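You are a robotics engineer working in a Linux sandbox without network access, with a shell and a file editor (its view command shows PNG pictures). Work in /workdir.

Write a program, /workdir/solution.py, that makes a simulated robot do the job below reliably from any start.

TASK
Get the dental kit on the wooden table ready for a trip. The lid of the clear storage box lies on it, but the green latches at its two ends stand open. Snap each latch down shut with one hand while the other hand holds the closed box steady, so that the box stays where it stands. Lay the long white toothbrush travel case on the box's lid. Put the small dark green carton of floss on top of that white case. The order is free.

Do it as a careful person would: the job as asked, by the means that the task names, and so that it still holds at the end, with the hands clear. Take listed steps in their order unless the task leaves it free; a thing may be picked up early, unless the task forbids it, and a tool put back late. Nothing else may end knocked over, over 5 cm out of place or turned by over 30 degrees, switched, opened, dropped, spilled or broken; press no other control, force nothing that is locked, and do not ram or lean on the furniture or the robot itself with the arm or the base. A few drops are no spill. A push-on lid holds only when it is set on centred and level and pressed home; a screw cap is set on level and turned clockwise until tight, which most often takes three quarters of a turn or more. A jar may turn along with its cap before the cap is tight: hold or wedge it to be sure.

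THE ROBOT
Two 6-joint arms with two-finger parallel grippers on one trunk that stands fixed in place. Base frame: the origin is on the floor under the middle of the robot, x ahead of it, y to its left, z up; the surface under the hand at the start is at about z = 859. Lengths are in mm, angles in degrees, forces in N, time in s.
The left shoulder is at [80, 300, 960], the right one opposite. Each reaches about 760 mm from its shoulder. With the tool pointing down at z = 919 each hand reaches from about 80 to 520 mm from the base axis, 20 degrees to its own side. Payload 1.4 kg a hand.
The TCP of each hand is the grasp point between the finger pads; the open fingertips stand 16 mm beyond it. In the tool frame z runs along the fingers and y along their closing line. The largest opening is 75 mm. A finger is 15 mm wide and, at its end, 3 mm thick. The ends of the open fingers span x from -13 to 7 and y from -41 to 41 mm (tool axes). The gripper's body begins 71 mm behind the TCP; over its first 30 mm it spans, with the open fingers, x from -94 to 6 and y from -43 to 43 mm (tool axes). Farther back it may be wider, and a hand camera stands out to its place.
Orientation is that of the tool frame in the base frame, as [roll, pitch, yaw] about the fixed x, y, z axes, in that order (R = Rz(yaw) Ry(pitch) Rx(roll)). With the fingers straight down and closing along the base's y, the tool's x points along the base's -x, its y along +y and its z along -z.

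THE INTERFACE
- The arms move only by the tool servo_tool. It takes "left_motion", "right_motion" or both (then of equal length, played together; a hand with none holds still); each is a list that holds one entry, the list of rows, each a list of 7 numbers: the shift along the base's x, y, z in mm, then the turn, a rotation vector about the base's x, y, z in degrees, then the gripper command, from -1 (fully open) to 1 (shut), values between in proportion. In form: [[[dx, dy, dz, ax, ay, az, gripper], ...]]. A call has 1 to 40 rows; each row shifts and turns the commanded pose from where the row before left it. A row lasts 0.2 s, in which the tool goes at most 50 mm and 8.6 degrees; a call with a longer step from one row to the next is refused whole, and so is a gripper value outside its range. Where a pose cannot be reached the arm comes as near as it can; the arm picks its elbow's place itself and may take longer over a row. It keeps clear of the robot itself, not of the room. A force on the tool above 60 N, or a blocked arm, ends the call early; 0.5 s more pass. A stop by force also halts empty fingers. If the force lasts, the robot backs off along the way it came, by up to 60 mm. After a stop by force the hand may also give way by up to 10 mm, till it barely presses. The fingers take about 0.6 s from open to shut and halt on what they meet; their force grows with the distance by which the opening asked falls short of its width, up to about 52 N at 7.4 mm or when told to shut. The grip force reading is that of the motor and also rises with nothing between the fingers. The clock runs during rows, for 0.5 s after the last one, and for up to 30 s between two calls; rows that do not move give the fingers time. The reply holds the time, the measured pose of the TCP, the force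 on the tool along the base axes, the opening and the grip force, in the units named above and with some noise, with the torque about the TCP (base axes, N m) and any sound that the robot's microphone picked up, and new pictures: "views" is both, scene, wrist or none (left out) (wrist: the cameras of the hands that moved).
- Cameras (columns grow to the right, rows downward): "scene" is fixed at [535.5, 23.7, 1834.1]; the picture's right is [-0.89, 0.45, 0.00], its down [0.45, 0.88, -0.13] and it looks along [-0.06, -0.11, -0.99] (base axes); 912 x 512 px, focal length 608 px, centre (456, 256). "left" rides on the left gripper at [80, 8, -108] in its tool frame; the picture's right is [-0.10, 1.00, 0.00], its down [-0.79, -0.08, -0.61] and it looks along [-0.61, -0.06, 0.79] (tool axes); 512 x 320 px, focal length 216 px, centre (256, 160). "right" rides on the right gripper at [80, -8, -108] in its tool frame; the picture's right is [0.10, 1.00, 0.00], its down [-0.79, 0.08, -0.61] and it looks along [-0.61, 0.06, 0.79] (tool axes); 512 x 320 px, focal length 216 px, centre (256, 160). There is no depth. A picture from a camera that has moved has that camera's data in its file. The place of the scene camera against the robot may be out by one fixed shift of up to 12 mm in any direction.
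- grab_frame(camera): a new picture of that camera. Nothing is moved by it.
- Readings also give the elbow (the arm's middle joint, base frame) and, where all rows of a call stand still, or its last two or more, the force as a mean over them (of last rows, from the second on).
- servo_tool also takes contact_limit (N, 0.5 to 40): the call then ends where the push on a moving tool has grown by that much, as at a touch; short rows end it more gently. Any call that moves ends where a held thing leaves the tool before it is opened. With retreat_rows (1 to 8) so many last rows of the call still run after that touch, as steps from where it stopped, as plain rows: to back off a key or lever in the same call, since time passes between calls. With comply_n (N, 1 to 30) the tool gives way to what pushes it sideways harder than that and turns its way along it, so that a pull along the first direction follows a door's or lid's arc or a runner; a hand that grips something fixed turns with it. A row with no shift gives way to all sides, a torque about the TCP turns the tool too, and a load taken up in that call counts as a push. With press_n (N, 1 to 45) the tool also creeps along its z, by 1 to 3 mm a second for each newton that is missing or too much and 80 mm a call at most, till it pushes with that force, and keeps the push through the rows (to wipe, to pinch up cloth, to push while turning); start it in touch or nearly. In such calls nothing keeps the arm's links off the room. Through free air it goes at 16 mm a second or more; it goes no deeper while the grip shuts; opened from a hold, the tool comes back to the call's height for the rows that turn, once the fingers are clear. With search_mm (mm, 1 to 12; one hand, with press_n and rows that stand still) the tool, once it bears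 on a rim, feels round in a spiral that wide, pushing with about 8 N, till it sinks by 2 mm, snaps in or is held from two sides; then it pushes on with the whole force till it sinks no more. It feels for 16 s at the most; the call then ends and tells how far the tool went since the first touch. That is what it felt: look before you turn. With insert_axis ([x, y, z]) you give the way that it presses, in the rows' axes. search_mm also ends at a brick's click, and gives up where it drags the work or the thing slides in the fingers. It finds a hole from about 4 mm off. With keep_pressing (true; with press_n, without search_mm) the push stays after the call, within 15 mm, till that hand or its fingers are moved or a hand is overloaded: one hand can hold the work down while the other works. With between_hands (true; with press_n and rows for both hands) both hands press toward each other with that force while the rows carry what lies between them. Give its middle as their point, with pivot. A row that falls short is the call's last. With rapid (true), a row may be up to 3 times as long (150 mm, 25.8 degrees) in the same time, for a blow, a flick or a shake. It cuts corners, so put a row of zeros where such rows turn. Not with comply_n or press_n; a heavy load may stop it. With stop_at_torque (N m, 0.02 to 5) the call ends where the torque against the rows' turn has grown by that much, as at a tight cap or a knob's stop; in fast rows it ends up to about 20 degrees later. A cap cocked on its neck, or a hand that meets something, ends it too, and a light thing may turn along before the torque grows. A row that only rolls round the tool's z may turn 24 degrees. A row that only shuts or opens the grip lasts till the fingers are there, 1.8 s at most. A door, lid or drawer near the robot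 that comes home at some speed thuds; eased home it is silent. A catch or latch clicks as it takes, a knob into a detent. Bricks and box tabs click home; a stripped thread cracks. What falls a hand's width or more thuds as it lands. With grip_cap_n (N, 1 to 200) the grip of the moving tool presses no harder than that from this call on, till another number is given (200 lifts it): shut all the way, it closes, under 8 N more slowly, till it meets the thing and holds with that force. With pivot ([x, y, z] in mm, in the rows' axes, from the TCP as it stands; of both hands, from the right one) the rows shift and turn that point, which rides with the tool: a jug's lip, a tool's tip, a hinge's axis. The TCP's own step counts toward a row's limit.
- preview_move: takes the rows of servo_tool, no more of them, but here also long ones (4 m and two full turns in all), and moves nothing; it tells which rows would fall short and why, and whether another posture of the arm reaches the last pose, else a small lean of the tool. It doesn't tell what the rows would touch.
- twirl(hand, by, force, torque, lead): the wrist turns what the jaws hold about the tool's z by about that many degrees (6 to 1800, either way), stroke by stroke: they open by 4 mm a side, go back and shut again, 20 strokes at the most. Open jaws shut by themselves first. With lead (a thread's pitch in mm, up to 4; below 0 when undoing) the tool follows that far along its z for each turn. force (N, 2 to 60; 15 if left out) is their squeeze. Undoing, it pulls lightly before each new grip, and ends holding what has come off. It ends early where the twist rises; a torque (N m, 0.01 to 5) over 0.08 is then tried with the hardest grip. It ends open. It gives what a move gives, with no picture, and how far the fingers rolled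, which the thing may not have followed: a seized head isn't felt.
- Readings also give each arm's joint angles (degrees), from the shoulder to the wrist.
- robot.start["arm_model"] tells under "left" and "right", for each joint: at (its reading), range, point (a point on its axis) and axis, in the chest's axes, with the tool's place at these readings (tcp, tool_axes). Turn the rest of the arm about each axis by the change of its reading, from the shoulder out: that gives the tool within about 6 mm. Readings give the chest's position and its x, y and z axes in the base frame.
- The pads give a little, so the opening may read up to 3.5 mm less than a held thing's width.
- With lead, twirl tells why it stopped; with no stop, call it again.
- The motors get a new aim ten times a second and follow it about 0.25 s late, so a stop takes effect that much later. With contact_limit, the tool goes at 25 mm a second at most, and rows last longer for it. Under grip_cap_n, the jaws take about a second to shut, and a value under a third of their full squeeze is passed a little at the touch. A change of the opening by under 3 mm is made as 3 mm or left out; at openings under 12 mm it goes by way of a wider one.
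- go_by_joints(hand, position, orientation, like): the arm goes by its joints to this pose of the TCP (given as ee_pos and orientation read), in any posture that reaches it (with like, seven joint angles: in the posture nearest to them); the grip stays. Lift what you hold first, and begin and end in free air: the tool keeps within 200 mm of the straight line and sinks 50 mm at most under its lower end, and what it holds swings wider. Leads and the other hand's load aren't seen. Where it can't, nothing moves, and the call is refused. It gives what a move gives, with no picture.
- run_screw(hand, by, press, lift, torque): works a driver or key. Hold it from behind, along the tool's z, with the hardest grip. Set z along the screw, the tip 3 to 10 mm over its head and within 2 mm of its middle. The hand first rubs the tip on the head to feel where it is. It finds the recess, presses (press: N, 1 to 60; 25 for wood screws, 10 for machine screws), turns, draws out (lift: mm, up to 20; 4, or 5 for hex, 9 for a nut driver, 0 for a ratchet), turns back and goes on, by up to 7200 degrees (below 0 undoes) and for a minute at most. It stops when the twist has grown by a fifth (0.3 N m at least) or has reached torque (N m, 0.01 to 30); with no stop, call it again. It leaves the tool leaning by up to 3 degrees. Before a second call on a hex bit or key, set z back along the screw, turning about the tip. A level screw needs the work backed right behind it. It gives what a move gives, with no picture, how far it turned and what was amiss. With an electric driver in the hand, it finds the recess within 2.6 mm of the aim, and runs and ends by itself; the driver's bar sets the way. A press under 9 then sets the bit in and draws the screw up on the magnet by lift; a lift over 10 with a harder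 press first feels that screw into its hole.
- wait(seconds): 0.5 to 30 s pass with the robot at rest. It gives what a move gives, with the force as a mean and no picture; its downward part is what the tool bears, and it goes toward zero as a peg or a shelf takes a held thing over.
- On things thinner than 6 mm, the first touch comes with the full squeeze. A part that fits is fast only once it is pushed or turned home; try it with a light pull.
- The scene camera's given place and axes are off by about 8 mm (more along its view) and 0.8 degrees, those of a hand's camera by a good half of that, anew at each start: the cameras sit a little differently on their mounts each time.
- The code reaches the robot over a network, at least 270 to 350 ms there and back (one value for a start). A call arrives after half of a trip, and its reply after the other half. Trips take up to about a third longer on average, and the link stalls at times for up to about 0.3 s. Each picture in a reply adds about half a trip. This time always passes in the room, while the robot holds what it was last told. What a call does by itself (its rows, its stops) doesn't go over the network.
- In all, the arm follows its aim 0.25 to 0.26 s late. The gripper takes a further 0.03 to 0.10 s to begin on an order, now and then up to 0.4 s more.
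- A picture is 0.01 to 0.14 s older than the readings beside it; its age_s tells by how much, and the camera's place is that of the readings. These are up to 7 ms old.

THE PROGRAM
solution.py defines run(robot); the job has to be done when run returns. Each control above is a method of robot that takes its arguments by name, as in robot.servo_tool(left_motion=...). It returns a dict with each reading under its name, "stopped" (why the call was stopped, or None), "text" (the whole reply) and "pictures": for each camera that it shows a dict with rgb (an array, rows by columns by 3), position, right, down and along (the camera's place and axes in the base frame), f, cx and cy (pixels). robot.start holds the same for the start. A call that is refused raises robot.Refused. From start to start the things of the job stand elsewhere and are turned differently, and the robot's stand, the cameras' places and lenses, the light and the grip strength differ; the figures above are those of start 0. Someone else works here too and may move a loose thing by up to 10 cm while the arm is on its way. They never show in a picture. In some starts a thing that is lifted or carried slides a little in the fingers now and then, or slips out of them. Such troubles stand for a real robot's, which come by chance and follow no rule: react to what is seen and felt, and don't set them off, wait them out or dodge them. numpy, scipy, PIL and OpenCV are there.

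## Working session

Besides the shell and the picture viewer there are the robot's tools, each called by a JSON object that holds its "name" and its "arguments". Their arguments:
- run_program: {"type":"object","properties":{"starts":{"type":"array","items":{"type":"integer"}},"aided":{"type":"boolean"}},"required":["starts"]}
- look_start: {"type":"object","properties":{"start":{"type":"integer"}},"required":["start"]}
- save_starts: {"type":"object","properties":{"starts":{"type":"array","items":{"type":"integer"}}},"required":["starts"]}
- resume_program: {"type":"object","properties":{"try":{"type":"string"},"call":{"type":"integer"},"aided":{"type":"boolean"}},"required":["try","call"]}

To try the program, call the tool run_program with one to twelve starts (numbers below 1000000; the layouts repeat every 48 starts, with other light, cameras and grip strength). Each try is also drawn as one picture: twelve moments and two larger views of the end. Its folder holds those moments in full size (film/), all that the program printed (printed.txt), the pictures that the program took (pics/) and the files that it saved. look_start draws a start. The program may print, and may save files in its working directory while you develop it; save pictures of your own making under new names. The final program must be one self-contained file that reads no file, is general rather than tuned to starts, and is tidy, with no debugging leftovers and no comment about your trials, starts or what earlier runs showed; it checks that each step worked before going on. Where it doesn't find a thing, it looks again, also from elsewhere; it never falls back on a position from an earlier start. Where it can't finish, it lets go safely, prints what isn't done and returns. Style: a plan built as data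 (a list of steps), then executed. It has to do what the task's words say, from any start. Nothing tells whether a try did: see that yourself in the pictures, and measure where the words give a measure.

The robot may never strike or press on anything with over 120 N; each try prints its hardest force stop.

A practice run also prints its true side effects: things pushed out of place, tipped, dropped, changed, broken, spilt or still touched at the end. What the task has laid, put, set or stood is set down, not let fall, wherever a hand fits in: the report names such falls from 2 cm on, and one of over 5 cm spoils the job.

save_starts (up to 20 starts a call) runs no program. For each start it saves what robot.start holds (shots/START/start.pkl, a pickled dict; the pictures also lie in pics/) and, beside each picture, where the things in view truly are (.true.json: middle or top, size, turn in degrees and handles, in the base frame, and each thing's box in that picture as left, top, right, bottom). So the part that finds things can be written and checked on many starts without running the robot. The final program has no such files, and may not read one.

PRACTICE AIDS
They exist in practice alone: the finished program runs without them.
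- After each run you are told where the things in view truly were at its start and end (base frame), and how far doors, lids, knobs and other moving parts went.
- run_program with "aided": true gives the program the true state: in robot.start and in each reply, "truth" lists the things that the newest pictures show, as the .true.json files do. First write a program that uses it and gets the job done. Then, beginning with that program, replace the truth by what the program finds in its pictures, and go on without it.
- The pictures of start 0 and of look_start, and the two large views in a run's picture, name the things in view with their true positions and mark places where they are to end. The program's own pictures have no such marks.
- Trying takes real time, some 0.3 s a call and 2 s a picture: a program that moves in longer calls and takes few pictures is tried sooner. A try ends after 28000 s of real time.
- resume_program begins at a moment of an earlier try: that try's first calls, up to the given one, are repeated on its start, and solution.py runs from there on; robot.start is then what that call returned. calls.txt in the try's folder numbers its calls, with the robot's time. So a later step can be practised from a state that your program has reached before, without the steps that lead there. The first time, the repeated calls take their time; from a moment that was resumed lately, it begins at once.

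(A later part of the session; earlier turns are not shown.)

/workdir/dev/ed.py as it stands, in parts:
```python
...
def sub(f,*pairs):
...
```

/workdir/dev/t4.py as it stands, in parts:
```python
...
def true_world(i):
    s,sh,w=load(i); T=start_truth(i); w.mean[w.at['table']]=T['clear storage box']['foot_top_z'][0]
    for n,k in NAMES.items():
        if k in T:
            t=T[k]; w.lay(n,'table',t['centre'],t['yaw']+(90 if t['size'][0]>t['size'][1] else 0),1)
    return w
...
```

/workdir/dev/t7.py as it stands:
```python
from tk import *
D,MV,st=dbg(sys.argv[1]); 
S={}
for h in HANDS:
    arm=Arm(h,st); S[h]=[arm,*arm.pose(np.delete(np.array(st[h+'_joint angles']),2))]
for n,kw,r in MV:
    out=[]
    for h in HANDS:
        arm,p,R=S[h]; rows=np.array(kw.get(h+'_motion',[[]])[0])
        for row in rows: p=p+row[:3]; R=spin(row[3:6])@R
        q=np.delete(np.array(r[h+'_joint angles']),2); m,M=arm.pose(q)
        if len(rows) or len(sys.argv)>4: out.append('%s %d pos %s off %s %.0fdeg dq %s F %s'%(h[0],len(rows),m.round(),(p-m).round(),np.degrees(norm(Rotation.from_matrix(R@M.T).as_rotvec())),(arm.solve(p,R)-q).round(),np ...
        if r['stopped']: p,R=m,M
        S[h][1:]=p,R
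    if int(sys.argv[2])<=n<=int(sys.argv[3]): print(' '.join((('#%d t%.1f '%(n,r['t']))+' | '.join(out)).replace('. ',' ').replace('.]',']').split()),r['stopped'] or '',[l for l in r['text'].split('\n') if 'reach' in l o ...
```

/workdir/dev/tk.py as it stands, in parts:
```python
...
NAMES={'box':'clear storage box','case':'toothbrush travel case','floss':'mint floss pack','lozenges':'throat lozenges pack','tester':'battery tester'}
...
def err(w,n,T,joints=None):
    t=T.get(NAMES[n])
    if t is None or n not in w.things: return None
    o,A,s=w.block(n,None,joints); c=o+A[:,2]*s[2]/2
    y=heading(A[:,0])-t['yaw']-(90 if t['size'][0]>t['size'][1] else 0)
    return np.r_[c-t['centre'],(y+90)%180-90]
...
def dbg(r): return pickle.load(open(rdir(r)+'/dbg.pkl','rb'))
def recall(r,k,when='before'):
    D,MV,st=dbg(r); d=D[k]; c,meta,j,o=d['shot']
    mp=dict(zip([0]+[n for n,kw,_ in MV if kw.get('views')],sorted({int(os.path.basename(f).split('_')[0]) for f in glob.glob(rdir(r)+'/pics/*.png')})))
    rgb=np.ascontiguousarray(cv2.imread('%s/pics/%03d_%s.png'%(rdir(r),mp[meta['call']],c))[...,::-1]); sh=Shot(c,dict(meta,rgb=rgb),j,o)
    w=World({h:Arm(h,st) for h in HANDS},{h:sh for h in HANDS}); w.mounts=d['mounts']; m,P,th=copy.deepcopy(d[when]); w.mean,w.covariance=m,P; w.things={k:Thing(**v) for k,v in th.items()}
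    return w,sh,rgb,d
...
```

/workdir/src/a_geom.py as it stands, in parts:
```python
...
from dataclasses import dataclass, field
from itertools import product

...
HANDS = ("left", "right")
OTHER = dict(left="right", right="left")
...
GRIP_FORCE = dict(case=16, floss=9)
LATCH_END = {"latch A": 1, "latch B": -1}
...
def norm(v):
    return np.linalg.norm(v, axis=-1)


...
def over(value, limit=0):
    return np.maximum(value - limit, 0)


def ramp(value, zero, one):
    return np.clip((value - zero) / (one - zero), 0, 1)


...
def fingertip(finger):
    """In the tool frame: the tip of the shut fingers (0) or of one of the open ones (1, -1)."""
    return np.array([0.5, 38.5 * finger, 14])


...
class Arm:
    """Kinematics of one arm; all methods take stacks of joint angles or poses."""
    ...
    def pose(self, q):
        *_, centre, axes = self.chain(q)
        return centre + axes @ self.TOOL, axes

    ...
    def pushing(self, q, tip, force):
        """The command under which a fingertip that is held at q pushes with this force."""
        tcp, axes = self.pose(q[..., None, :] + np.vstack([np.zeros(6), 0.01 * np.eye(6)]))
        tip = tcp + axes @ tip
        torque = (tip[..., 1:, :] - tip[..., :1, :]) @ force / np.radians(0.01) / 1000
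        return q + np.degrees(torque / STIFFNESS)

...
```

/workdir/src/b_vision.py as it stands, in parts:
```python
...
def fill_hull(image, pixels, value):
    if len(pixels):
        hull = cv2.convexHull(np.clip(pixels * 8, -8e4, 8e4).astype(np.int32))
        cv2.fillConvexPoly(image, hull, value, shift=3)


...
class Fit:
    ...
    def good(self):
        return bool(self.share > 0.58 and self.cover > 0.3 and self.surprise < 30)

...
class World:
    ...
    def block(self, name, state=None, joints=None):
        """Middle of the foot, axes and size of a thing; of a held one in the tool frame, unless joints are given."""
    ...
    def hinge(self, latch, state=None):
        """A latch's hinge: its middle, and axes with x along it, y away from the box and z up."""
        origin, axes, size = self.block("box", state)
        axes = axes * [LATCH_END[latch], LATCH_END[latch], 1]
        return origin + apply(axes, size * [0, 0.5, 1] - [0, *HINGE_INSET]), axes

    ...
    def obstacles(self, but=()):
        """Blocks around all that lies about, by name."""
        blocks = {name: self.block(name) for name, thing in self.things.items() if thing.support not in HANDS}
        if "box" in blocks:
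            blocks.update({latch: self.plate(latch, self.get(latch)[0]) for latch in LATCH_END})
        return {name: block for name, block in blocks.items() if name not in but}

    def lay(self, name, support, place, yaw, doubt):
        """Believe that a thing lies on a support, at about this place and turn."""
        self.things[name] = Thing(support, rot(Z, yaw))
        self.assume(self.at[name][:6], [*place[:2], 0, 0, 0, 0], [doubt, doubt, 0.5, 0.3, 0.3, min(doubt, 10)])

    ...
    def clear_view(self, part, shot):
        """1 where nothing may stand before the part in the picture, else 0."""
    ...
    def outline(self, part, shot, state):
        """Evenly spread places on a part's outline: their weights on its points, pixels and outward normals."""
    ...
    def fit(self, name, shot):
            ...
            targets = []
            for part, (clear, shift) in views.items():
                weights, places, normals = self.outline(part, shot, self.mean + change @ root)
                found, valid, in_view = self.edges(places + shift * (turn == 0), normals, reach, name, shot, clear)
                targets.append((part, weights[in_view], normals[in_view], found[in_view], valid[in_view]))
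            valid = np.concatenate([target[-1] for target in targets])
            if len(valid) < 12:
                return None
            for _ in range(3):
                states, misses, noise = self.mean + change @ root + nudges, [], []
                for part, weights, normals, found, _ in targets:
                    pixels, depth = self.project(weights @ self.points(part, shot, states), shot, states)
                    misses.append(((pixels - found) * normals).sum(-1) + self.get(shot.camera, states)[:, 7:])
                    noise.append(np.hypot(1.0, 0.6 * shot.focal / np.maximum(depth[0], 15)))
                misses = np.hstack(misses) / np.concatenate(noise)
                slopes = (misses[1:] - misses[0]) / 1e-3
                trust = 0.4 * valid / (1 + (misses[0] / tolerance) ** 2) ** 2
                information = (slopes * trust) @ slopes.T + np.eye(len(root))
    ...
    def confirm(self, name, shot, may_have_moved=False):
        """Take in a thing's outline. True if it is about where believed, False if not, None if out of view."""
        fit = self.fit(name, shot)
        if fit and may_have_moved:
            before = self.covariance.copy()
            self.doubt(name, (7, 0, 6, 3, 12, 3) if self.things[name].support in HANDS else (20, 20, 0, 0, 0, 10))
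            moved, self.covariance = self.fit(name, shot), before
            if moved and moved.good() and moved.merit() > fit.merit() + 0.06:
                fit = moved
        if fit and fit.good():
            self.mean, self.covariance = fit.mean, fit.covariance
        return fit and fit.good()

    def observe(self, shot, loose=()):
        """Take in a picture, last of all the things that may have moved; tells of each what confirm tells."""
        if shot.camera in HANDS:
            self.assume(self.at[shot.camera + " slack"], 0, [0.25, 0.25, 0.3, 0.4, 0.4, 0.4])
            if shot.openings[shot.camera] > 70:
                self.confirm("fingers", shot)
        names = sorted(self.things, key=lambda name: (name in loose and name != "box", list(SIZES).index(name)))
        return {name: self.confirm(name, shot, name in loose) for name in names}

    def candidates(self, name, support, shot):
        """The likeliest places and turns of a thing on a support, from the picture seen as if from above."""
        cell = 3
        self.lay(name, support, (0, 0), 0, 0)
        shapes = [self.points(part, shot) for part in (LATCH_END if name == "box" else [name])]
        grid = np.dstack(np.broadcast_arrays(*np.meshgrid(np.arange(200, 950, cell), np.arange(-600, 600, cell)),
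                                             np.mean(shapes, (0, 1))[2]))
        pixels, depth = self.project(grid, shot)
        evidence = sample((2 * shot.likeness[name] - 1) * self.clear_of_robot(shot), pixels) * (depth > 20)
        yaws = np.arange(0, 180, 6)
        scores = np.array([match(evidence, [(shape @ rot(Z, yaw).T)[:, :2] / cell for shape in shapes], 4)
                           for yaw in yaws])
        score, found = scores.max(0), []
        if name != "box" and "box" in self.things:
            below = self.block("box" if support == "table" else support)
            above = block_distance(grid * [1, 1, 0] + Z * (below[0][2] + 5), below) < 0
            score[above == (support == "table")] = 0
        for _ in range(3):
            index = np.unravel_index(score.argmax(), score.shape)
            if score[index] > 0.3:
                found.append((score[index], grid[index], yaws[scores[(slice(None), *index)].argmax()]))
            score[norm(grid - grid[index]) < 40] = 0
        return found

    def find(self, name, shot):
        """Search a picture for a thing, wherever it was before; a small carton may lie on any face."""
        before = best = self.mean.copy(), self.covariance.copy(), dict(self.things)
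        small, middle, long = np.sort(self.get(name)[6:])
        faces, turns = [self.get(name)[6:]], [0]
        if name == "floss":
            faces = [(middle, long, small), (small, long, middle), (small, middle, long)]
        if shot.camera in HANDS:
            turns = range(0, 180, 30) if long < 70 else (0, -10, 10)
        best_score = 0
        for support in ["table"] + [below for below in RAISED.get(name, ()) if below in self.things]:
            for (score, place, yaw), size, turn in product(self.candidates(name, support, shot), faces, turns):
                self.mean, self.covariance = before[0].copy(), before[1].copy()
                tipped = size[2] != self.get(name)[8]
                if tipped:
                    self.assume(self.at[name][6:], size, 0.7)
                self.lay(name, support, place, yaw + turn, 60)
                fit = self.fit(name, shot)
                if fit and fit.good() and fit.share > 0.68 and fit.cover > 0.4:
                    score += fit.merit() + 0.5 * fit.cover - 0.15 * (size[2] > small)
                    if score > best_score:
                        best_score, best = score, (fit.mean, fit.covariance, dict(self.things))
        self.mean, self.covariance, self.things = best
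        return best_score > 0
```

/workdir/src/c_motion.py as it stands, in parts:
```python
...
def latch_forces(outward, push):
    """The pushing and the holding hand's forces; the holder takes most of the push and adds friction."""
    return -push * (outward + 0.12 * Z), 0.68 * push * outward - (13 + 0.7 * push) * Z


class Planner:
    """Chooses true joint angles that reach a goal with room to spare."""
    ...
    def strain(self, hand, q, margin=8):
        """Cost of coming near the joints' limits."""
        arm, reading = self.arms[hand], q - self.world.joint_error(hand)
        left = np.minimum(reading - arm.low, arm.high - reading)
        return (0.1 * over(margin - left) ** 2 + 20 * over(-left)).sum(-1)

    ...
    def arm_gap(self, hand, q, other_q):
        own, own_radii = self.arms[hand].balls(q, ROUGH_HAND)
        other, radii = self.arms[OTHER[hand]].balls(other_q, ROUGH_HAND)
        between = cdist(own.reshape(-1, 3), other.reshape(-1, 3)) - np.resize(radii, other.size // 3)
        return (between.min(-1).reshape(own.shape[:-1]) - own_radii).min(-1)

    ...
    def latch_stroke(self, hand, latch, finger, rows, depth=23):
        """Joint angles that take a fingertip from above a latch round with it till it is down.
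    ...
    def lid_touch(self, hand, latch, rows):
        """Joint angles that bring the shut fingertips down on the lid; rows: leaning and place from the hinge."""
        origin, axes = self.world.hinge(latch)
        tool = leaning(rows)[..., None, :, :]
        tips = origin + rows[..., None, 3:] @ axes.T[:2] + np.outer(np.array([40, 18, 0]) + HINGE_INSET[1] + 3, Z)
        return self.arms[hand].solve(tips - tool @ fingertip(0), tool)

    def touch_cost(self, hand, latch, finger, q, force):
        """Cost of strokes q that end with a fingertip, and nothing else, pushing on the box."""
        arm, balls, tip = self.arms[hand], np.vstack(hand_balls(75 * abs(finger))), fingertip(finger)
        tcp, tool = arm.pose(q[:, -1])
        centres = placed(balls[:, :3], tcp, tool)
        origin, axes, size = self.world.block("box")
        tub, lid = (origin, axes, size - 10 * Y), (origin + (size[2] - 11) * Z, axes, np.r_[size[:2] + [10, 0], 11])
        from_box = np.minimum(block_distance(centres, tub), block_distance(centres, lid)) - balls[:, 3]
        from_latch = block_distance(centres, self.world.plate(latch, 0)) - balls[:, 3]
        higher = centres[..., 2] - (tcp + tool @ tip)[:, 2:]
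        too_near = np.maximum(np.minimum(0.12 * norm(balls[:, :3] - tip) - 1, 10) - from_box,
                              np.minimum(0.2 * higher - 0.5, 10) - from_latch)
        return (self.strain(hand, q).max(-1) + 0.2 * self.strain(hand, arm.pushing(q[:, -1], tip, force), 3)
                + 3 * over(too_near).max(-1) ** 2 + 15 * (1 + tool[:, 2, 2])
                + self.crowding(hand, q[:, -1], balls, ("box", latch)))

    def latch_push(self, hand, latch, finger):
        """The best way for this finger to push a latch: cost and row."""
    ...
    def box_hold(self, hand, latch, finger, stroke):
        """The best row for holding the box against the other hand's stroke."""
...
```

View /workdir/dev/z.png

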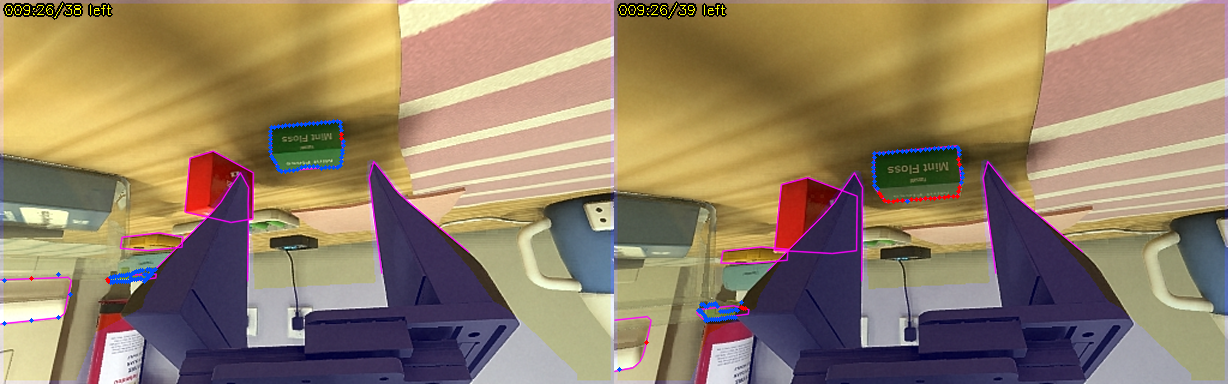

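```bash
cd /workdir/dev && python3 - <<'E'
from tk import *
np.set_printoptions(precision=2)
for r,ks in (('009:26',(37,38,39)),):
  for k in ks:
    w,sh,rgb,d=recall(r,k,'after'); hsv=cv2.cvtColor((sh.tones**2).astype(np.float32),cv2.COLOR_RGB2HSV)
    m=np.zeros(rgb.shape[:2],np.float32); fill_hull(m,w.outline('floss',sh,w.mean)[1],1)
    i=cv2.erode(m,np.ones((5,5)))>0; o=(cv2.dilate(m,np.ones((13,13)))-cv2.dilate(m,np.ones((5,5))))>0
    print(r,k,'in',np.percentile(hsv[i],[10,30,50,70,90],axis=0).T.tolist().__repr__()[:0],*np.percentile(hsv[i],[10,30,50,70,90],axis=0).T,'\n    out',*np.percentile(hsv[o],[10,50,90],axis=0).T)
E
grep -h "fl[ !]" ../runs/008_start0/log.txt ../runs/009_start1/log.txt | grep "floss" | tr -s ' ' | sed 's/\[[^[]*\] bo.* fl\(.*\) fl/ fl\1 fl/' | cut -c1-120 | head -40
```

```text
009:26 37 in  [ 93.46 105.05 114.77 128.34 132.71] [0.39 0.65 0.71 0.75 0.77] [0.17 0.21 0.3  0.34 0.35] 
    out [33.61 35.51 37.48] [0.56 0.6  0.64] [0.26 0.35 0.4 ]
009:26 38 in  [ 91.6  103.39 107.33 112.76 121.2 ] [0.36 0.43 0.57 0.69 0.73] [0.18 0.22 0.26 0.38 0.4 ] 
    out [32.94 34.63 37.16] [0.53 0.57 0.61] [0.28 0.37 0.48]
009:26 39 in  [ 78.06  88.45  97.25 103.44 106.82] [0.26 0.37 0.64 0.7  0.75] [0.17 0.22 0.24 0.31 0.37] 
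    out [32.88 35.18 38.18] [0.49 0.55 0.6 ] [0.26 0.36 0.52]
 5 find #5 scene ['floss'] fl 75/95/1 fl 96/93/0 True
 8 observe #7 left [['floss']] [ 0.7 -1.1 6.6] fi 100/90/0 bo 98/93/2 fl 95/93/2 fl 96/94/1 
 9 observe #9 left [['floss']] [ 1.9 -1.1 -0.8] fi 99/88/0 bo 96/88/1 lo 88/77/4 fl 100/89/1 fl 100/88/0 
 10 observe #12 right [['floss']] [-1.7 -0.9 -6.7] fi 95/90/0 bo 87/89/2 fl 100/75/2 fl 100/76/1 
 11 observe #14 right [['floss']] [-1. 2.8 -1.2] fi 98/88/0 bo 89/93/3 fl 98/70/1 fl 98/70/0 
 15 observe #40 scene [ fl 100/94/0 fl 98/95/0 ca 96/96/0 ca 96/97/0 
 19 observe #60 scene [ fl 100/94/0 fl 98/95/0 ca 96/96/0 ca 96/96/0 
 22 observe #73 scene [ fl 98/94/0 fl 96/95/0 ca 96/96/0 ca 96/96/0 
 33 observe #124 left [['floss']] [2.5 2. 2. ] fi 97/89/0 bo 86/89/1 ca!40/71/0 fl 93/66/1 fl 93/67/0 
 34 observe #128 left [['floss']] [-1. -0. -0.4] fi 98/87/0 bo 92/90/1 fl 100/39/2 fl 100/38/0 
 35 observe #132 left [['floss']] [-0.5 -1.5 -1.4] fi 97/88/0 bo 94/93/0 fl 100/41/0 fl 100/41/0 
 36 observe #144 scene [ fl 100/94/0 fl 100/94/0 ca 86/100/0 ca 86/100/0 
 37 observe #147 left [['floss']] [1.8 1.5 1.3] fi 96/89/0 bo 93/89/1 ca!29/58/0 fl 95/58/0 fl 95/58/0 
 38 observe #151 left [['floss']] [-0.7 0.3 -0.9] fi 99/87/0 bo 89/92/0 fl 100/33/0 fl 100/33/0 
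 39 observe #155 left [['floss']] [-0.3 -0.6 0.1] fi 98/87/0 bo 89/89/0 fl 100/33/1 fl 98/32/0 
 40 observe #159 left [('floss', 'case')]  fl 62/60/1 fl 69/55/0 ca 60/76/5 ca!55/77/1 
 41 observe #164 left [['floss']] [ 1.9 -2.4 4.7] ca!54/70/1 te!47/51/0 fl 62/53/0 fl 68/53/0 
 42 observe #168 left [['floss']]  fl 84/56/1 fl 82/56/1 
 43 observe #170 scene [ fl 91/88/1 fl 91/88/0 ca!28/99/0 ca!20/93/5 
```

```bash
cd /workdir && tr -s ' ' < runs/009_start1/log.txt | cut -c1-150 | sed -n "/put ('case'/,\$p" | grep -v "plan\|floss'\]\]" | head -50; cd dev;  python3 show.py 2 1.2 after 009:1/32,40,41,43
```

```text
put ('case', 'box') #95 cpu 24
 26 observe #99 right [['case']] [ 2.8 -2.7 2.9] fi 98/88/0 bo 100/74/2 fl!59/26/3 te 69/71/2 ca 96/74/2 ca 95/74/0 
 go right #102 err [ 0.1 -1.7 -10.2] F [ 9.6 -1.6 0.4]
 27 observe #103 right [['case']] [-2.7 0.4 -1.7] fi 94/87/0 fl 64/41/5 te!54/79/4 ca 75/69/6 ca 86/69/0 
 go right #106 err [-5.2 0.3 6.4] F [-5.5 -0.1 -1.8]
 28 observe #107 right [['case']] [-0. -0.6 0.7] fi 95/87/0 fl 78/42/3 te!47/80/4 ca 75/61/1 ca 80/61/0 
 width 52.2 #108
 width 52.2 #109
 29 observe #111 right [('case', 'box')] [-0.3 -0.6 -3.8] fl 95/62/1 ca!26/43/2 ca!14/68/2 
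 30 observe #112 scene [['box']] bo 95/73/0 bo 95/73/0 lo 96/93/0 fl 98/94/0 ca 81/99/3 te 96/79/0 
 go right #115 err [ -1.2 -1.7 -11.8] F [-2.8 -1.5 -1.4]
 31 observe #116 right [['case']] [-0.1 -1.1 0.5] fl 93/59/1 ca!22/43/1 ca!16/66/2 
 width 52.1 #116
 go right #117 err [2.3 0.2 3.6] F [6.6 2.7 2. ]
 width 52.1 #117
release ('right', 'case', 'box') #117 cpu 28
 32 observe #120 right [['case']] [-1.1 -0.2 -1.5] fi 97/89/0 fl 93/70/2 ca 88/87/1 ca 60/90/2 
put ('floss', 'case') #120 cpu 28
 go left #127 err [ 1. 6.2 -4.6] F [-2.6 -0.4 0. ]
 go left #131 err [-0.7 2.1 -4.4] F [-5.8 -1.3 0.6]
 width 44.7 #133
 width 44.7 #134
 #135 None ["left hand out of reach, approached as far as the arm can: row 12 (row 12: the arm can't take that pose from this posture; short by 12.0 m
TROUBLE a move ended early (out of reach) #135
make_safe () #135 cpu 33
 go left #138 err [ 0.1 14. 0.3] F [2.1 7. 8.6]
release ('left', 'floss', 'table') #138 cpu 34
search (['box', 'case', 'floss'],) #141 cpu 34
put ('floss', 'case') #144 cpu 34
 go left #150 err [-3.1 0.2 -0.8] F [ 3.5 1.8 -0.5]
 go left #154 err [4.2 8.4 0.9] F [-4.1 -0.6 -1.8]
 width 44.8 #156
 width 44.8 #157
 40 observe #159 left [('floss', 'case')] [-2.1 2.5 -5.6] bo!19/0/0 fl 62/60/1 fl 69/55/0 ca 60/76/5 ca!55/77/1 
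 go left #163 err [ 0.2 -0.1 1.7] F [ 9.2 -2.7 3.1]
 width 44.8 #164
 go left #165 err [ 2.9 -0.2 5.1] F [ 2.5 -1.3 -0.2]
 width 44.8 #165
release ('left', 'floss', 'case') #165 cpu 41
withdraw () #168 cpu 41
search (['case', 'floss'],) #168 cpu 41
 44 find #170 scene ['case'] False
 45 observe #172 left [['case']] [ 0.3 -1.5 2.3] bo 71/57/0 lo 100/74/1 ca!52/81/0 ca 76/82/1 
END #172 cpu 42
```

View /workdir/dev/z.png

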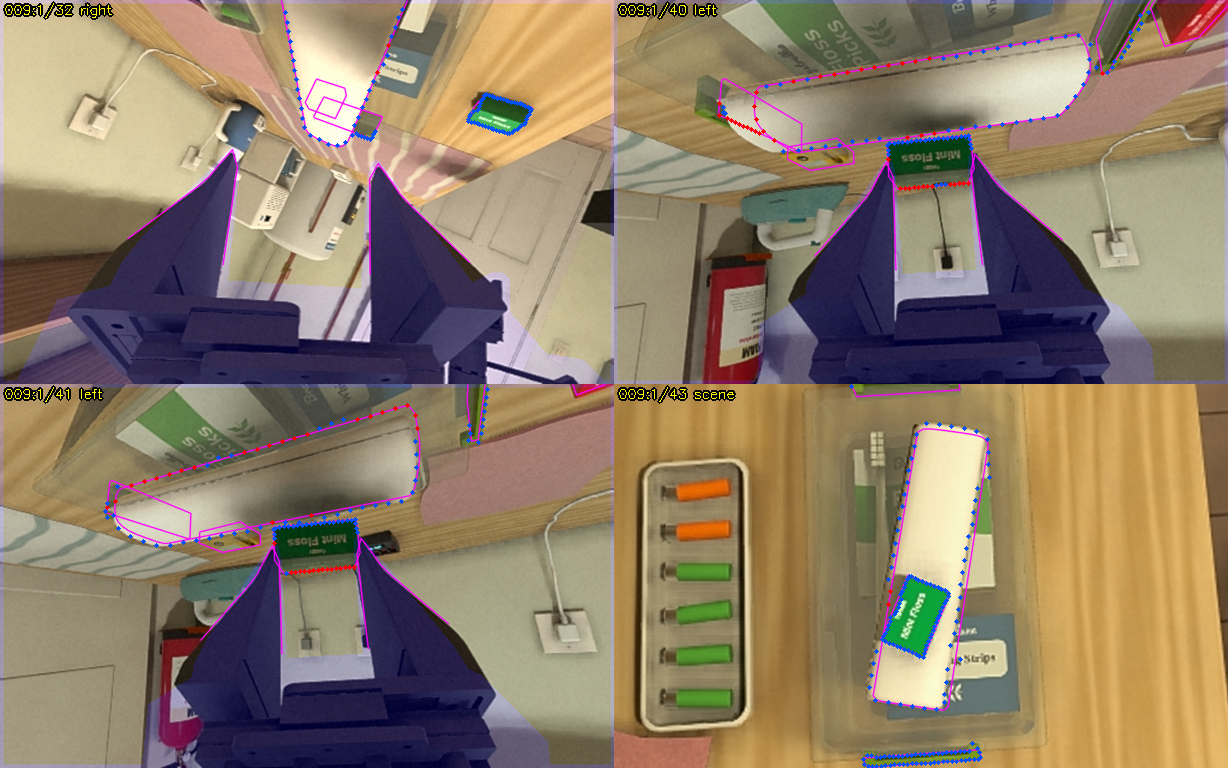

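```bash
cd /workdir/dev && cat > t8.py <<'E'
from tk import *
D,MV,st=dbg(sys.argv[1])
for k in range(int(sys.argv[2]),min(int(sys.argv[3])+1,len(D))):
    w,sh,rgb,d=recall(sys.argv[1],k,'after')
    print(k,sh.camera,*['%s:%s%s'%(n[:2],w.things[n].support[0],err(w,n,d['truth'],sh.joints).round().astype(int)) for n in('box','case','floss') if n in w.things and NAMES[n] in d['truth']])
E
python3 t8.py 009:1 25 45 | tr -s ' '; python3 - <<'E'
from tk import *
np.set_printoptions(precision=2)
for r,ks in (('009:1',(29,32,40,41,43)),('009:26',(41,))):
  for k in ks:
    w,sh,rgb,d=recall(r,k,'after'); hsv=cv2.cvtColor((sh.tones**2).astype(np.float32),cv2.COLOR_RGB2HSV)
    m=np.zeros(rgb.shape[:2],np.float32); fill_hull(m,w.outline('case',sh,w.mean)[1],1); c=w.clear_view('case',sh)>0
    i=cv2.erode(m,np.ones((7,7)))>0; o=(cv2.dilate(m,np.ones((19,19)))-cv2.dilate(m,np.ones((9,9))))>0
    print(r,k,'in',*np.percentile(hsv[i&c],[10,50,90],axis=0).T[1:],'    out',*np.percentile(hsv[o&c],[10,50,90],axis=0).T[1:])
T=d['truth']; T=dbg('009:1')[0][-1]['truth']; print(T[NAMES['case']],T[NAMES['floss']])
E
python3 show.py 2 1.2 after 009:1/28,29,31,42
```

```text
25 right bo:t[11 -4 3 -1] ca:t[ 4 -12 -3 -1] fl:t[ 9 -1 -3 -1]
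26 right bo:t[14 -4 2 0] ca:t[ 6 -12 -3 -1] fl:t[10 -2 -4 0]
27 right bo:t[13 -5 2 0] ca:t[ 2 -7 -3 -1] fl:t[ 9 -3 -4 0]
28 right bo:t[13 -6 2 0] ca:t[ 2 -8 -3 0] fl:t[ 9 -3 -3 0]
29 right bo:t[13 -6 2 0] ca:r[12 -5 -5 1] fl:t[ 9 -3 -3 0]
30 scene bo:t[13 -5 2 -1] ca:r[10 -2 -5 1] fl:t[ 9 -3 -3 0]
31 right bo:t[13 -5 2 -1] ca:r[10 -5 -4 1] fl:t[ 9 -3 -3 0]
32 right bo:t[14 -5 1 -1] ca:b[ 7 -3 -4 0] fl:t[ 9 -3 -4 -1]
33 left bo:t[14 -6 1 -1] ca:b[ 8 -3 -4 0] fl:t[10 -4 -4 -1]
34 left bo:t[14 -6 1 -1] ca:b[ 8 -3 -5 0] fl:t[10 -3 -5 -1]
35 left bo:t[14 -5 0 -1] ca:b[ 8 -3 -5 -1] fl:t[10 -3 -5 -1]
36 scene bo:t[14 -6 1 -1] ca:b[ 8 -3 -5 -1] fl:t[11 -4 -5 -2]
37 left bo:t[15 -6 1 -1] ca:b[ 8 -3 -4 -1] fl:t[11 -4 -4 -2]
38 left bo:t[15 -6 1 -1] ca:b[ 8 -3 -4 -1] fl:t[11 -4 -4 -2]
39 left bo:t[15 -6 1 -1] ca:b[ 8 -3 -4 -1] fl:t[11 -4 -4 -2]
40 left bo:t[15 -6 1 -1] ca:b[ 9 -4 -4 -1] fl:l[ -3 -11 2 -1]
41 left bo:t[15 -6 1 -1] ca:b[ 9 -4 -4 -1] fl:l[10 -7 0 0]
42 left bo:t[15 -6 1 -1] ca:b[ 6 -3 -4 -1] fl:c[10 -7 -4 -1]
43 scene bo:t[15 -6 1 -1] ca:b[ 6 -3 -4 -1] fl:c[11 -6 -4 -2]
44 scene bo:t[15 -6 1 -1] ca:b[ 6 -3 -4 -1] fl:c[11 -6 -4 -2]
45 left bo:t[15 -6 1 -1] ca:b[ 19 -11 -4 -5] fl:c[11 -6 -4 -2]
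009:1 29 in [0.29 0.35 0.41] [0.47 0.56 0.62]     out [0.21 0.3  0.45] [0.43 0.62 0.79]
009:1 32 in [0.1  0.22 0.33] [0.49 0.78 0.88]     out [0.15 0.27 0.41] [0.4  0.65 0.77]
009:1 40 in [0.2  0.26 0.34] [0.47 0.75 1.04]     out [0.24 0.36 0.53] [0.41 0.67 0.8 ]
009:1 41 in [0.21 0.28 0.38] [0.43 0.64 0.95]     out [0.2  0.36 0.54] [0.36 0.59 0.72]
009:1 43 in [0.05 0.1  0.13] [0.9  0.98 0.99]     out [0.11 0.23 0.33] [0.43 0.53 0.82]
009:26 41 in [0.03 0.04 0.08] [0.83 0.84 0.84]     out [0.11 0.34 0.4 ] [0.44 0.6  0.84]
{'name': 'toothbrush travel case', 'centre': [597.0, 64.0, 955.0], 'size': [50.0, 191.0, 33.0], 'yaw': -7.0, 'tilt': 0, 'foot_top_z': [939.0, 972.0]} {'name': 'mint floss pack', 'centre': [600.0, 103.0, 981.0], 'size': [45.0, 30.0, 19.0], 'yaw': -110.0, 'tilt': 0, 'foot_top_z': [972.0, 990.0]}
```

View /workdir/dev/z.png

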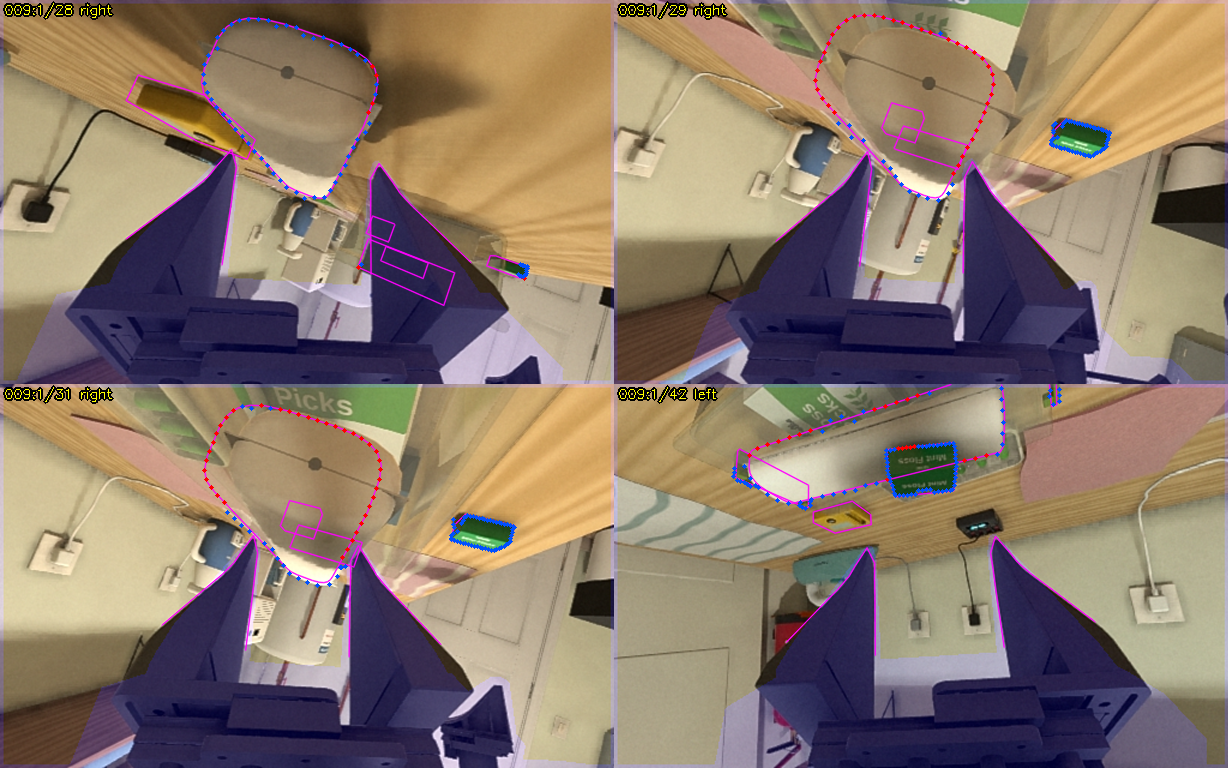

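```bash
cd /workdir/dev && python3 - <<'E'
from ed import sub
sub('a','''STIFFNESS = np.array([80, 80, 80, 10, 10, 10])        # of the joints, N m per radian
''','''STIFFNESS = np.array([80, 80, 80, 10, 10, 10])        # of the joints, N m per radian
WIDEST_LEAD = (205, 35)                               # of a command before its hand, or the arm counts as blocked
''','''    def balls(self, q, hand):''','''    def wind_up(self, q, tip, force):
        """The share of the widest allowed lead that this push takes."""
        (tcp, axes), (aim, aim_axes) = self.pose(q), self.pose(self.pushing(q, tip, force))
        turn = np.degrees(np.arccos(np.clip(((axes * aim_axes).sum((-1, -2)) - 1) / 2, -1, 1)))
        return np.maximum(norm(aim - tcp) / WIDEST_LEAD[0], turn / WIDEST_LEAD[1])

    def balls(self, q, hand):''')
sub('b',('# After balancing','\n\n\ndef sample'),'''# After balancing on the wood: the hue, the departures from it and the saturations at which likeness is 0 and 1.
COLOURS = dict(box=(76, (27, 15), (0.36, 0.58)), floss=(137, (42, 24), (0.28, 0.56)),
               shaded_floss=(112, (50, 34), (0.15, 0.35)),
               lozenges=(4, (18, 10), (0.58, 0.76)), tester=(44, (15, 7), (0.6, 0.76)))''',
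'''        self.likeness["case"] = ramp(saturation, 0.42, 0.25) * ramp(value, 0.25, 0.42)
''','''        shaded = 0.42 * self.likeness.pop("shaded_floss") * ramp(value, 0.58, 0.45)
        self.likeness["floss"] = np.maximum(self.likeness["floss"], shaded)
        self.likeness["case"] = ramp(saturation, 0.42, 0.25) * ramp(value, 0.25, 0.42)
        if camera == "scene":
            self.likeness["case"] *= 0.5 + 0.5 * ramp(value, 0.62, 0.8)
''','self.cover > 0.3 and','self.cover > 0.22 and')
E
cat ed.py; sed -n 1,14p ../src/b_vision.py
```

```text
import glob
def sub(f,*pairs):
    f=glob.glob('/workdir/src/'+f+'_*.py')[0] if len(f)==1 else f; s=open(f).read()
    for a,b in zip(pairs[::2],pairs[1::2]):
        if isinstance(a,tuple):
            assert s.count(a[0])==1,(f,a,s.count(a[0])); i=s.index(a[0]); j=s.index(a[1],i+1) if a[1] else len(s); s=s[:i]+b+s[j:]
        else:
            assert s.count(a)==1,(f,a,s.count(a)); s=s.replace(a,b)
    open(f,'w').write(s)


# ---------------------------------------------------------------- seeing

WOOD = np.array([0.75, 0.60, 0.38])
# After balancing on the wood: the hue, the departures from it and the saturations at which likeness is 0 and 1.
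COLOURS = dict(box=(76, (27, 15), (0.36, 0.58)), floss=(137, (42, 24), (0.28, 0.56)),
               shaded_floss=(112, (50, 34), (0.15, 0.35)),
               lozenges=(4, (18, 10), (0.58, 0.76)), tester=(44, (15, 7), (0.6, 0.76)))


def sample(image, pixels):
    """The image's values at pixels (..., 2) that lie between the grid's points."""
    flat = pixels.reshape(len(pixels), -1, 2).astype(np.float32)
```

```bash
cd /workdir/dev && python3 - <<'E'
from ed import sub
sub('b','''    def lay(self, name''','''    def beneath(self, name, places):
        """What a thing would lie on at each of these places."""
        supports = np.full(places.shape[:-1], "table")
        for below in takewhile(name.__ne__, ("box", "case")):
            if below in self.obstacles():
                origin, axes, size = self.block(below)
                supports[(abs((places - origin)[..., :2] @ axes[:2, :2]) < size[:2] / 2).all(-1)] = below
        return supports

    def lay(self, name''',
('''        if fit and fit.good():
            self.mean, self.covariance = fit.mean''','''    def observe('''),'''        if not fit:
            return None
        if not fit.good() or self.things[name].support not in (*HANDS, self.beneath(name, self.get(name, fit.mean)[:3])):
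            return False
        self.mean, self.covariance = fit.mean, fit.covariance
        return True

''',
('''        if name != "box" and "box" in self.things:
            below''','''        for _ in range(3):
            index'''),'''        score[self.beneath(name, grid) != support] = 0
''',
'''; a small carton may lie on any face."""''','''; what is to be carried may lie on any face."""''',
'''        if name == "floss":
            faces = [(middle, long, small), (small, long, middle), (small, middle, long)]
''','''        if name in GRIP_FORCE:
            faces = [(middle, long, small), (small, long, middle), (small, middle, long)][:3 if long < 70 else 2]
''','fit.cover > 0.4:','fit.cover > 0.46:')
sub('a','from itertools import product','from itertools import product, takewhile')
sub('c','''        return (self.strain(hand, q).max(-1) + 0.2 * self.strain(hand, arm.pushing(q[:, -1], tip, force), 3)
''','''        return (self.strain(hand, q).max(-1) + 0.2 * self.strain(hand, arm.pushing(q[:, -1], tip, force), 3)
                + 150 * over(arm.wind_up(q[:, -1], tip, force), 0.6) ** 2
''')
E
cat > t9.py <<'E'
from t4 import *
for i in map(int,sys.argv[1:]):
    w=true_world(i); P=Planner(w); o=[]
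    for l in LATCH_END:
        (c,pu),h,f=min(((P.latch_push(h,l,f),h,f) for h in HANDS for f in(0,1,-1)),key=lambda x:x[0][0]); hg=w.hinge(l); q=P.latch_stroke(h,l,f,pu)
        g=OTHER[h]; ho=P.box_hold(g,l,f,q); qh=P.lid_touch(g,l,ho)[-1]; Fs=np.arange(0,61)
        def top(h,q,tip,k):
            a=w.arms[h]; return max([F for F in Fs if a.wind_up(q,tip,latch_forces(hg[1][:,1],F)[k])<=1]),max([0]+[F for F in Fs if P.strain(h,a.pushing(q,tip,latch_forces(hg[1][:,1],F)[k])+[0,0,3.5,0,0,0],0)<1e-6])
        o.append('%s f%d c%.0f push%s hold%s at%s gap%.0f'%(h[0],f,c,top(h,q[-1],fingertip(f),0),top(g,qh,fingertip(0),1),ho[3:].astype(int),P.arm_gap(g,qh,q).min()))
    print(i,*o,sep=' | ',flush=True)
E
python3 t9.py $(seq 0 17) > /tmp/a.txt & python3 t9.py $(seq 18 35) > /tmp/b.txt; wait; cat /tmp/a.txt /tmp/b.txt | tr -s ' '
```

```text
0 | r f0 c3 push(np.int64(39), np.int64(60)) hold(np.int64(48), np.int64(60)) at[ 4 -194] gap129 | l f0 c2 push(np.int64(39), np.int64(60)) hold(np.int64(42), np.int64(60)) at[ -9 -173] gap132
1 | r f0 c4 push(np.int64(38), np.int64(60)) hold(np.int64(39), np.int64(60)) at[ 20 -201] gap130 | l f0 c2 push(np.int64(39), np.int64(60)) hold(np.int64(28), np.int64(60)) at[ -34 -220] gap177
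2 | r f0 c2 push(np.int64(39), np.int64(60)) hold(np.int64(42), np.int64(60)) at[ 10 -186] gap105 | l f0 c2 push(np.int64(39), np.int64(60)) hold(np.int64(42), np.int64(60)) at[ -11 -203] gap124
3 | l f0 c3 push(np.int64(39), np.int64(60)) hold(np.int64(15), np.int64(54)) at[-49 -90] gap33 | l f0 c13 push(np.int64(33), np.int64(59)) hold(np.int64(56), np.int64(60)) at[ -16 -191] gap104
4 | r f0 c2 push(np.int64(39), np.int64(60)) hold(np.int64(35), np.int64(60)) at[ 18 -170] gap140 | l f0 c4 push(np.int64(39), np.int64(60)) hold(np.int64(47), np.int64(60)) at[ -6 -199] gap152
5 | r f0 c2 push(np.int64(39), np.int64(60)) hold(np.int64(53), np.int64(60)) at[ 1 -182] gap101 | l f0 c2 push(np.int64(39), np.int64(60)) hold(np.int64(47), np.int64(60)) at[ -3 -178] gap95
6 | r f0 c2 push(np.int64(39), np.int64(60)) hold(np.int64(21), np.int64(60)) at[ 45 -181] gap187 | l f0 c26 push(np.int64(26), np.int64(60)) hold(np.int64(60), np.int64(60)) at[ -13 -186] gap123
7 | r f0 c1 push(np.int64(39), np.int64(60)) hold(np.int64(45), np.int64(60)) at[ 6 -185] gap90 | l f0 c2 push(np.int64(39), np.int64(60)) hold(np.int64(49), np.int64(60)) at[ -2 -184] gap87
8 | r f0 c10 push(np.int64(34), np.int64(60)) hold(np.int64(60), np.int64(60)) at[ 6 -183] gap98 | r f0 c3 push(np.int64(40), np.int64(60)) hold(np.int64(19), np.int64(58)) at[ 50 -90] gap31
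9 | r f0 c14 push(np.int64(32), np.int64(58)) hold(np.int64(60), np.int64(60)) at[ 13 -181] gap100 | r f0 c3 push(np.int64(39), np.int64(60)) hold(np.int64(24), np.int64(60)) at[ 27 -111] gap31
10 | r f0 c2 push(np.int64(39), np.int64(60)) hold(np.int64(45), np.int64(60)) at[ 2 -176] gap97 | l f0 c3 push(np.int64(39), np.int64(60)) hold(np.int64(60), np.int64(60)) at[ -1 -181] gap122
11 | r f-1 c64 push(np.int64(22), np.int64(25)) hold(np.int64(54), np.int64(60)) at[ 22 -185] gap87 | r f0 c1 push(np.int64(39), np.int64(60)) hold(np.int64(23), np.int64(54)) at[ 17 -98] gap48
12 | r f0 c1 push(np.int64(39), np.int64(60)) hold(np.int64(60), np.int64(60)) at[ 0 -180] gap46 | l f0 c1 push(np.int64(39), np.int64(60)) hold(np.int64(59), np.int64(60)) at[ 0 -181] gap44
13 | l f0 c2 push(np.int64(39), np.int64(60)) hold(np.int64(25), np.int64(42)) at[ -16 -133] gap57 | l f0 c41 push(np.int64(27), np.int64(26)) hold(np.int64(60), np.int64(60)) at[ -23 -181] gap90
14 | r f0 c2 push(np.int64(39), np.int64(60)) hold(np.int64(27), np.int64(60)) at[ 36 -160] gap164 | l f0 c17 push(np.int64(31), np.int64(44)) hold(np.int64(53), np.int64(60)) at[ 1 -195] gap137
15 | l f0 c1 push(np.int64(39), np.int64(60)) hold(np.int64(14), np.int64(51)) at[-50 -90] gap34 | l f0 c20 push(np.int64(31), np.int64(30)) hold(np.int64(48), np.int64(60)) at[ -17 -220] gap139
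16 | r f0 c2 push(np.int64(39), np.int64(60)) hold(np.int64(30), np.int64(60)) at[ 22 -171] gap172 | l f0 c6 push(np.int64(36), np.int64(60)) hold(np.int64(53), np.int64(60)) at[ -11 -184] gap111
17 | r f0 c1 push(np.int64(39), np.int64(60)) hold(np.int64(51), np.int64(60)) at[ 1 -181] gap43 | l f0 c2 push(np.int64(39), np.int64(60)) hold(np.int64(58), np.int64(60)) at[ -1 -181] gap64
18 | r f0 c1 push(np.int64(39), np.int64(60)) hold(np.int64(55), np.int64(60)) at[ 0 -181] gap49 | l f0 c1 push(np.int64(39), np.int64(60)) hold(np.int64(53), np.int64(60)) at[ 0 -180] gap41
19 | r f0 c3 push(np.int64(39), np.int64(60)) hold(np.int64(43), np.int64(60)) at[ 10 -192] gap125 | l f0 c2 push(np.int64(39), np.int64(60)) hold(np.int64(32), np.int64(60)) at[ -26 -212] gap115
20 | l f0 c1 push(np.int64(39), np.int64(60)) hold(np.int64(24), np.int64(53)) at[-17 -93] gap48 | l f1 c67 push(np.int64(22), np.int64(25)) hold(np.int64(53), np.int64(60)) at[ -23 -187] gap84
21 | r f0 c30 push(np.int64(26), np.int64(49)) hold(np.int64(60), np.int64(60)) at[ 22 -183] gap88 | r f0 c2 push(np.int64(39), np.int64(60)) hold(np.int64(23), np.int64(52)) at[ 23 -126] gap40
22 | l f0 c3 push(np.int64(40), np.int64(60)) hold(np.int64(24), np.int64(60)) at[-33 -90] gap31 | l f0 c5 push(np.int64(38), np.int64(47)) hold(np.int64(60), np.int64(60)) at[ -5 -182] gap164
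23 | r f0 c2 push(np.int64(39), np.int64(60)) hold(np.int64(47), np.int64(60)) at[ 3 -179] gap90 | l f0 c2 push(np.int64(39), np.int64(60)) hold(np.int64(46), np.int64(60)) at[ -6 -198] gap128
24 | r f0 c1 push(np.int64(39), np.int64(60)) hold(np.int64(42), np.int64(60)) at[ 10 -201] gap98 | l f0 c2 push(np.int64(39), np.int64(60)) hold(np.int64(51), np.int64(60)) at[ -1 -180] gap62
25 | r f0 c3 push(np.int64(39), np.int64(60)) hold(np.int64(34), np.int64(60)) at[ 22 -219] gap142 | l f0 c2 push(np.int64(39), np.int64(60)) hold(np.int64(34), np.int64(60)) at[ -22 -193] gap111
26 | l f0 c2 push(np.int64(39), np.int64(60)) hold(np.int64(23), np.int64(52)) at[-18 -94] gap43 | l f1 c95 push(np.int64(21), np.int64(25)) hold(np.int64(53), np.int64(60)) at[ -21 -188] gap100
27 | r f0 c1 push(np.int64(39), np.int64(60)) hold(np.int64(39), np.int64(60)) at[ 16 -178] gap101 | l f0 c3 push(np.int64(39), np.int64(60)) hold(np.int64(60), np.int64(60)) at[ -1 -180] gap131
28 | r f0 c3 push(np.int64(39), np.int64(60)) hold(np.int64(29), np.int64(60)) at[ 23 -135] gap138 | l f0 c8 push(np.int64(37), np.int64(60)) hold(np.int64(60), np.int64(60)) at[ 0 -182] gap116
29 | r f0 c2 push(np.int64(39), np.int64(60)) hold(np.int64(40), np.int64(60)) at[ 8 -169] gap150 | l f0 c4 push(np.int64(39), np.int64(60)) hold(np.int64(60), np.int64(60)) at[ -1 -182] gap142
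30 | r f0 c11 push(np.int64(34), np.int64(53)) hold(np.int64(60), np.int64(60)) at[ 1 -180] gap96 | l f0 c3 push(np.int64(39), np.int64(60)) hold(np.int64(28), np.int64(60)) at[ -22 -124] gap127
31 | r f0 c4 push(np.int64(39), np.int64(60)) hold(np.int64(60), np.int64(60)) at[ 3 -182] gap141 | l f0 c2 push(np.int64(39), np.int64(60)) hold(np.int64(34), np.int64(60)) at[ -21 -173] gap171
32 | r f0 c2 push(np.int64(39), np.int64(60)) hold(np.int64(37), np.int64(60)) at[ 17 -166] gap132 | l f0 c4 push(np.int64(39), np.int64(60)) hold(np.int64(44), np.int64(60)) at[ -7 -207] gap150
33 | l f0 c2 push(np.int64(39), np.int64(60)) hold(np.int64(22), np.int64(60)) at[ -49 -107] gap31 | l f0 c20 push(np.int64(28), np.int64(59)) hold(np.int64(60), np.int64(60)) at[ -20 -182] gap88
34 | r f0 c2 push(np.int64(39), np.int64(60)) hold(np.int64(44), np.int64(60)) at[ 7 -190] gap108 | l f0 c2 push(np.int64(39), np.int64(60)) hold(np.int64(38), np.int64(60)) at[ -15 -198] gap98
35 | r f0 c33 push(np.int64(27), np.int64(29)) hold(np.int64(60), np.int64(60)) at[ 23 -183] gap90 | r f0 c2 push(np.int64(39), np.int64(60)) hold(np.int64(24), np.int64(37)) at[ 6 -133] gap46
```

```bash
cd /workdir && cat src/a_geom.py > solution.py && cat >> solution.py <<'E'

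def run(robot):
    np.set_printoptions(suppress=True,precision=0,linewidth=200)
    h='right'; st=robot.start; arm=Arm(h,st)
    J=lambda r:np.delete(np.array(r[h+'_joint angles']),2)
    q0=J(st); C=[q0]
    def ang(a,b): return np.degrees(norm(Rotation.from_matrix(arm.pose(a)[1]@arm.pose(b)[1].T).as_rotvec()))
    def anchor(q):
        p,R=arm.pose(q)
        try: r=robot.go_by_joints(hand=h,position=p.tolist(),orientation=Rotation.from_matrix(R).as_euler('xyz',degrees=True).tolist(),like=np.insert(q,2,0).tolist()); C[0]=q; print('  anchor',r['stopped'],q-J(r))
        except robot.Refused as e: print('  refused',str(e)[:150])
    def go(name,Fs,d=-Z,**kw):
        qs=np.array([C[0]]+[arm.pushing(q0,fingertip(0),F*d) for F in Fs]); p,R=arm.pose(qs)
        rows=np.c_[np.diff(p,axis=0),np.degrees(Rotation.from_matrix(R[1:]@R[:-1].swapaxes(1,2)).as_rotvec()),np.ones(len(Fs))]
        r=robot.servo_tool(right_motion=[rows.tolist()],**kw); C[0]=qs[-1]
        print(name,len(Fs),'t',r['t'],np.array(r[h+'_force']),'ang',[round(ang(q,q0)) for q in qs[[0,len(qs)//2,-1]]],'off',round(norm(p[-1]-arm.pose(J(r))[0])),round(ang(qs[-1],J(r))),'moved',J(r)-q0,(r['stopped'] or '')[:60],[l[:150] for l in r['text'].split('\n') if 'press' in l or 'push' in l])
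        if r['stopped']: C[0]=J(r); anchor(q0); return False
        return True
    L=np.linspace
    anchor(q0)
    go('A',np.r_[L(3,39,13),L(36,0,13)])
    if go('B',np.r_[L(3,33,11),[33]*20]): go('b',L(30,0,11))
    go('c',L(3,18,6))
    if go('C',L(18,42,40)): go('c',L(39,0,14))
    go('d',L(3,24,8))
    for F in(30,36,42): 
        if not go('D%d'%F,[24]*10,press_n=F,insert_axis=[0,0,-1],keep_pressing=True): break
    anchor(q0)
E
cd dev; python3 t7.py 009:26 70 71; python3 t7.py 009:1 88 92
```

```text
#70 t195.7 l 16 pos [399 -5 937] off [ 1 -1 -3] 0deg dq [-0 0 0 -0 -0 -0] F [-1 1 1]  
#71 t200.0 l 15 pos [396 -4 935] off [41 5 18] 10deg dq [-2 0 -1 -6 7 -0] F [ 0 -1 1] | r 15 pos [615 10 957] off [-128 -54 -189] 52deg dq [ 0 11 -3 43 2 3] F [-6 -2 2] stopped in row 15 (right hand): the arm was blocked; the commanded pose is now the measured one 
#88 t235.2 l 5 pos [582 125 943] off [ -72 -11 -105] 21deg dq [ 3 7 9 5 1 -1] F [-2 10 20] | r 5 pos [617 -72 917] off [-24 72 11] 23deg dq [ 2 12 -21 15 -20 -6] F [ 5 -11 2]  
#89 t237.0 l 5 pos [581 125 941] off [ -80 -19 -109] 22deg dq [ 4 7 8 6 0 -1] F [-1 12 24] | r 5 pos [617 -70 918] off [-34 88 15] 26deg dq [ 3 12 -22 15 -23 -7] F [ 4 -15 3]  
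#90 t238.8 l 5 pos [580 124 938] off [ -88 -25 -113] 24deg dq [ 5 8 9 6 -1 -1] F [-3 14 23] | r 5 pos [616 -68 918] off [-45 104 18] 30deg dq [ 4 12 -23 15 -26 -7] F [ 3 -18 2]  
#91 t240.7 l 5 pos [580 124 937] off [ -96 -31 -118] 25deg dq [ 5 9 9 7 -2 -1] F [-0 15 27] | r 5 pos [616 -65 918] off [-56 118 22] 33deg dq [ 5 13 -23 15 -28 -8] F [ 0 -21 2]  
#92 t242.5 l 5 pos [579 123 937] off [-105 -37 -124] 27deg dq [ 6 10 9 7 -3 -1] F [-6 18 28] | r 5 pos [615 -62 917] off [-68 130 27] 36deg dq [ 6 13 -23 15 -30 -8] F [ -3 -24 0]  ['heard: click']
```

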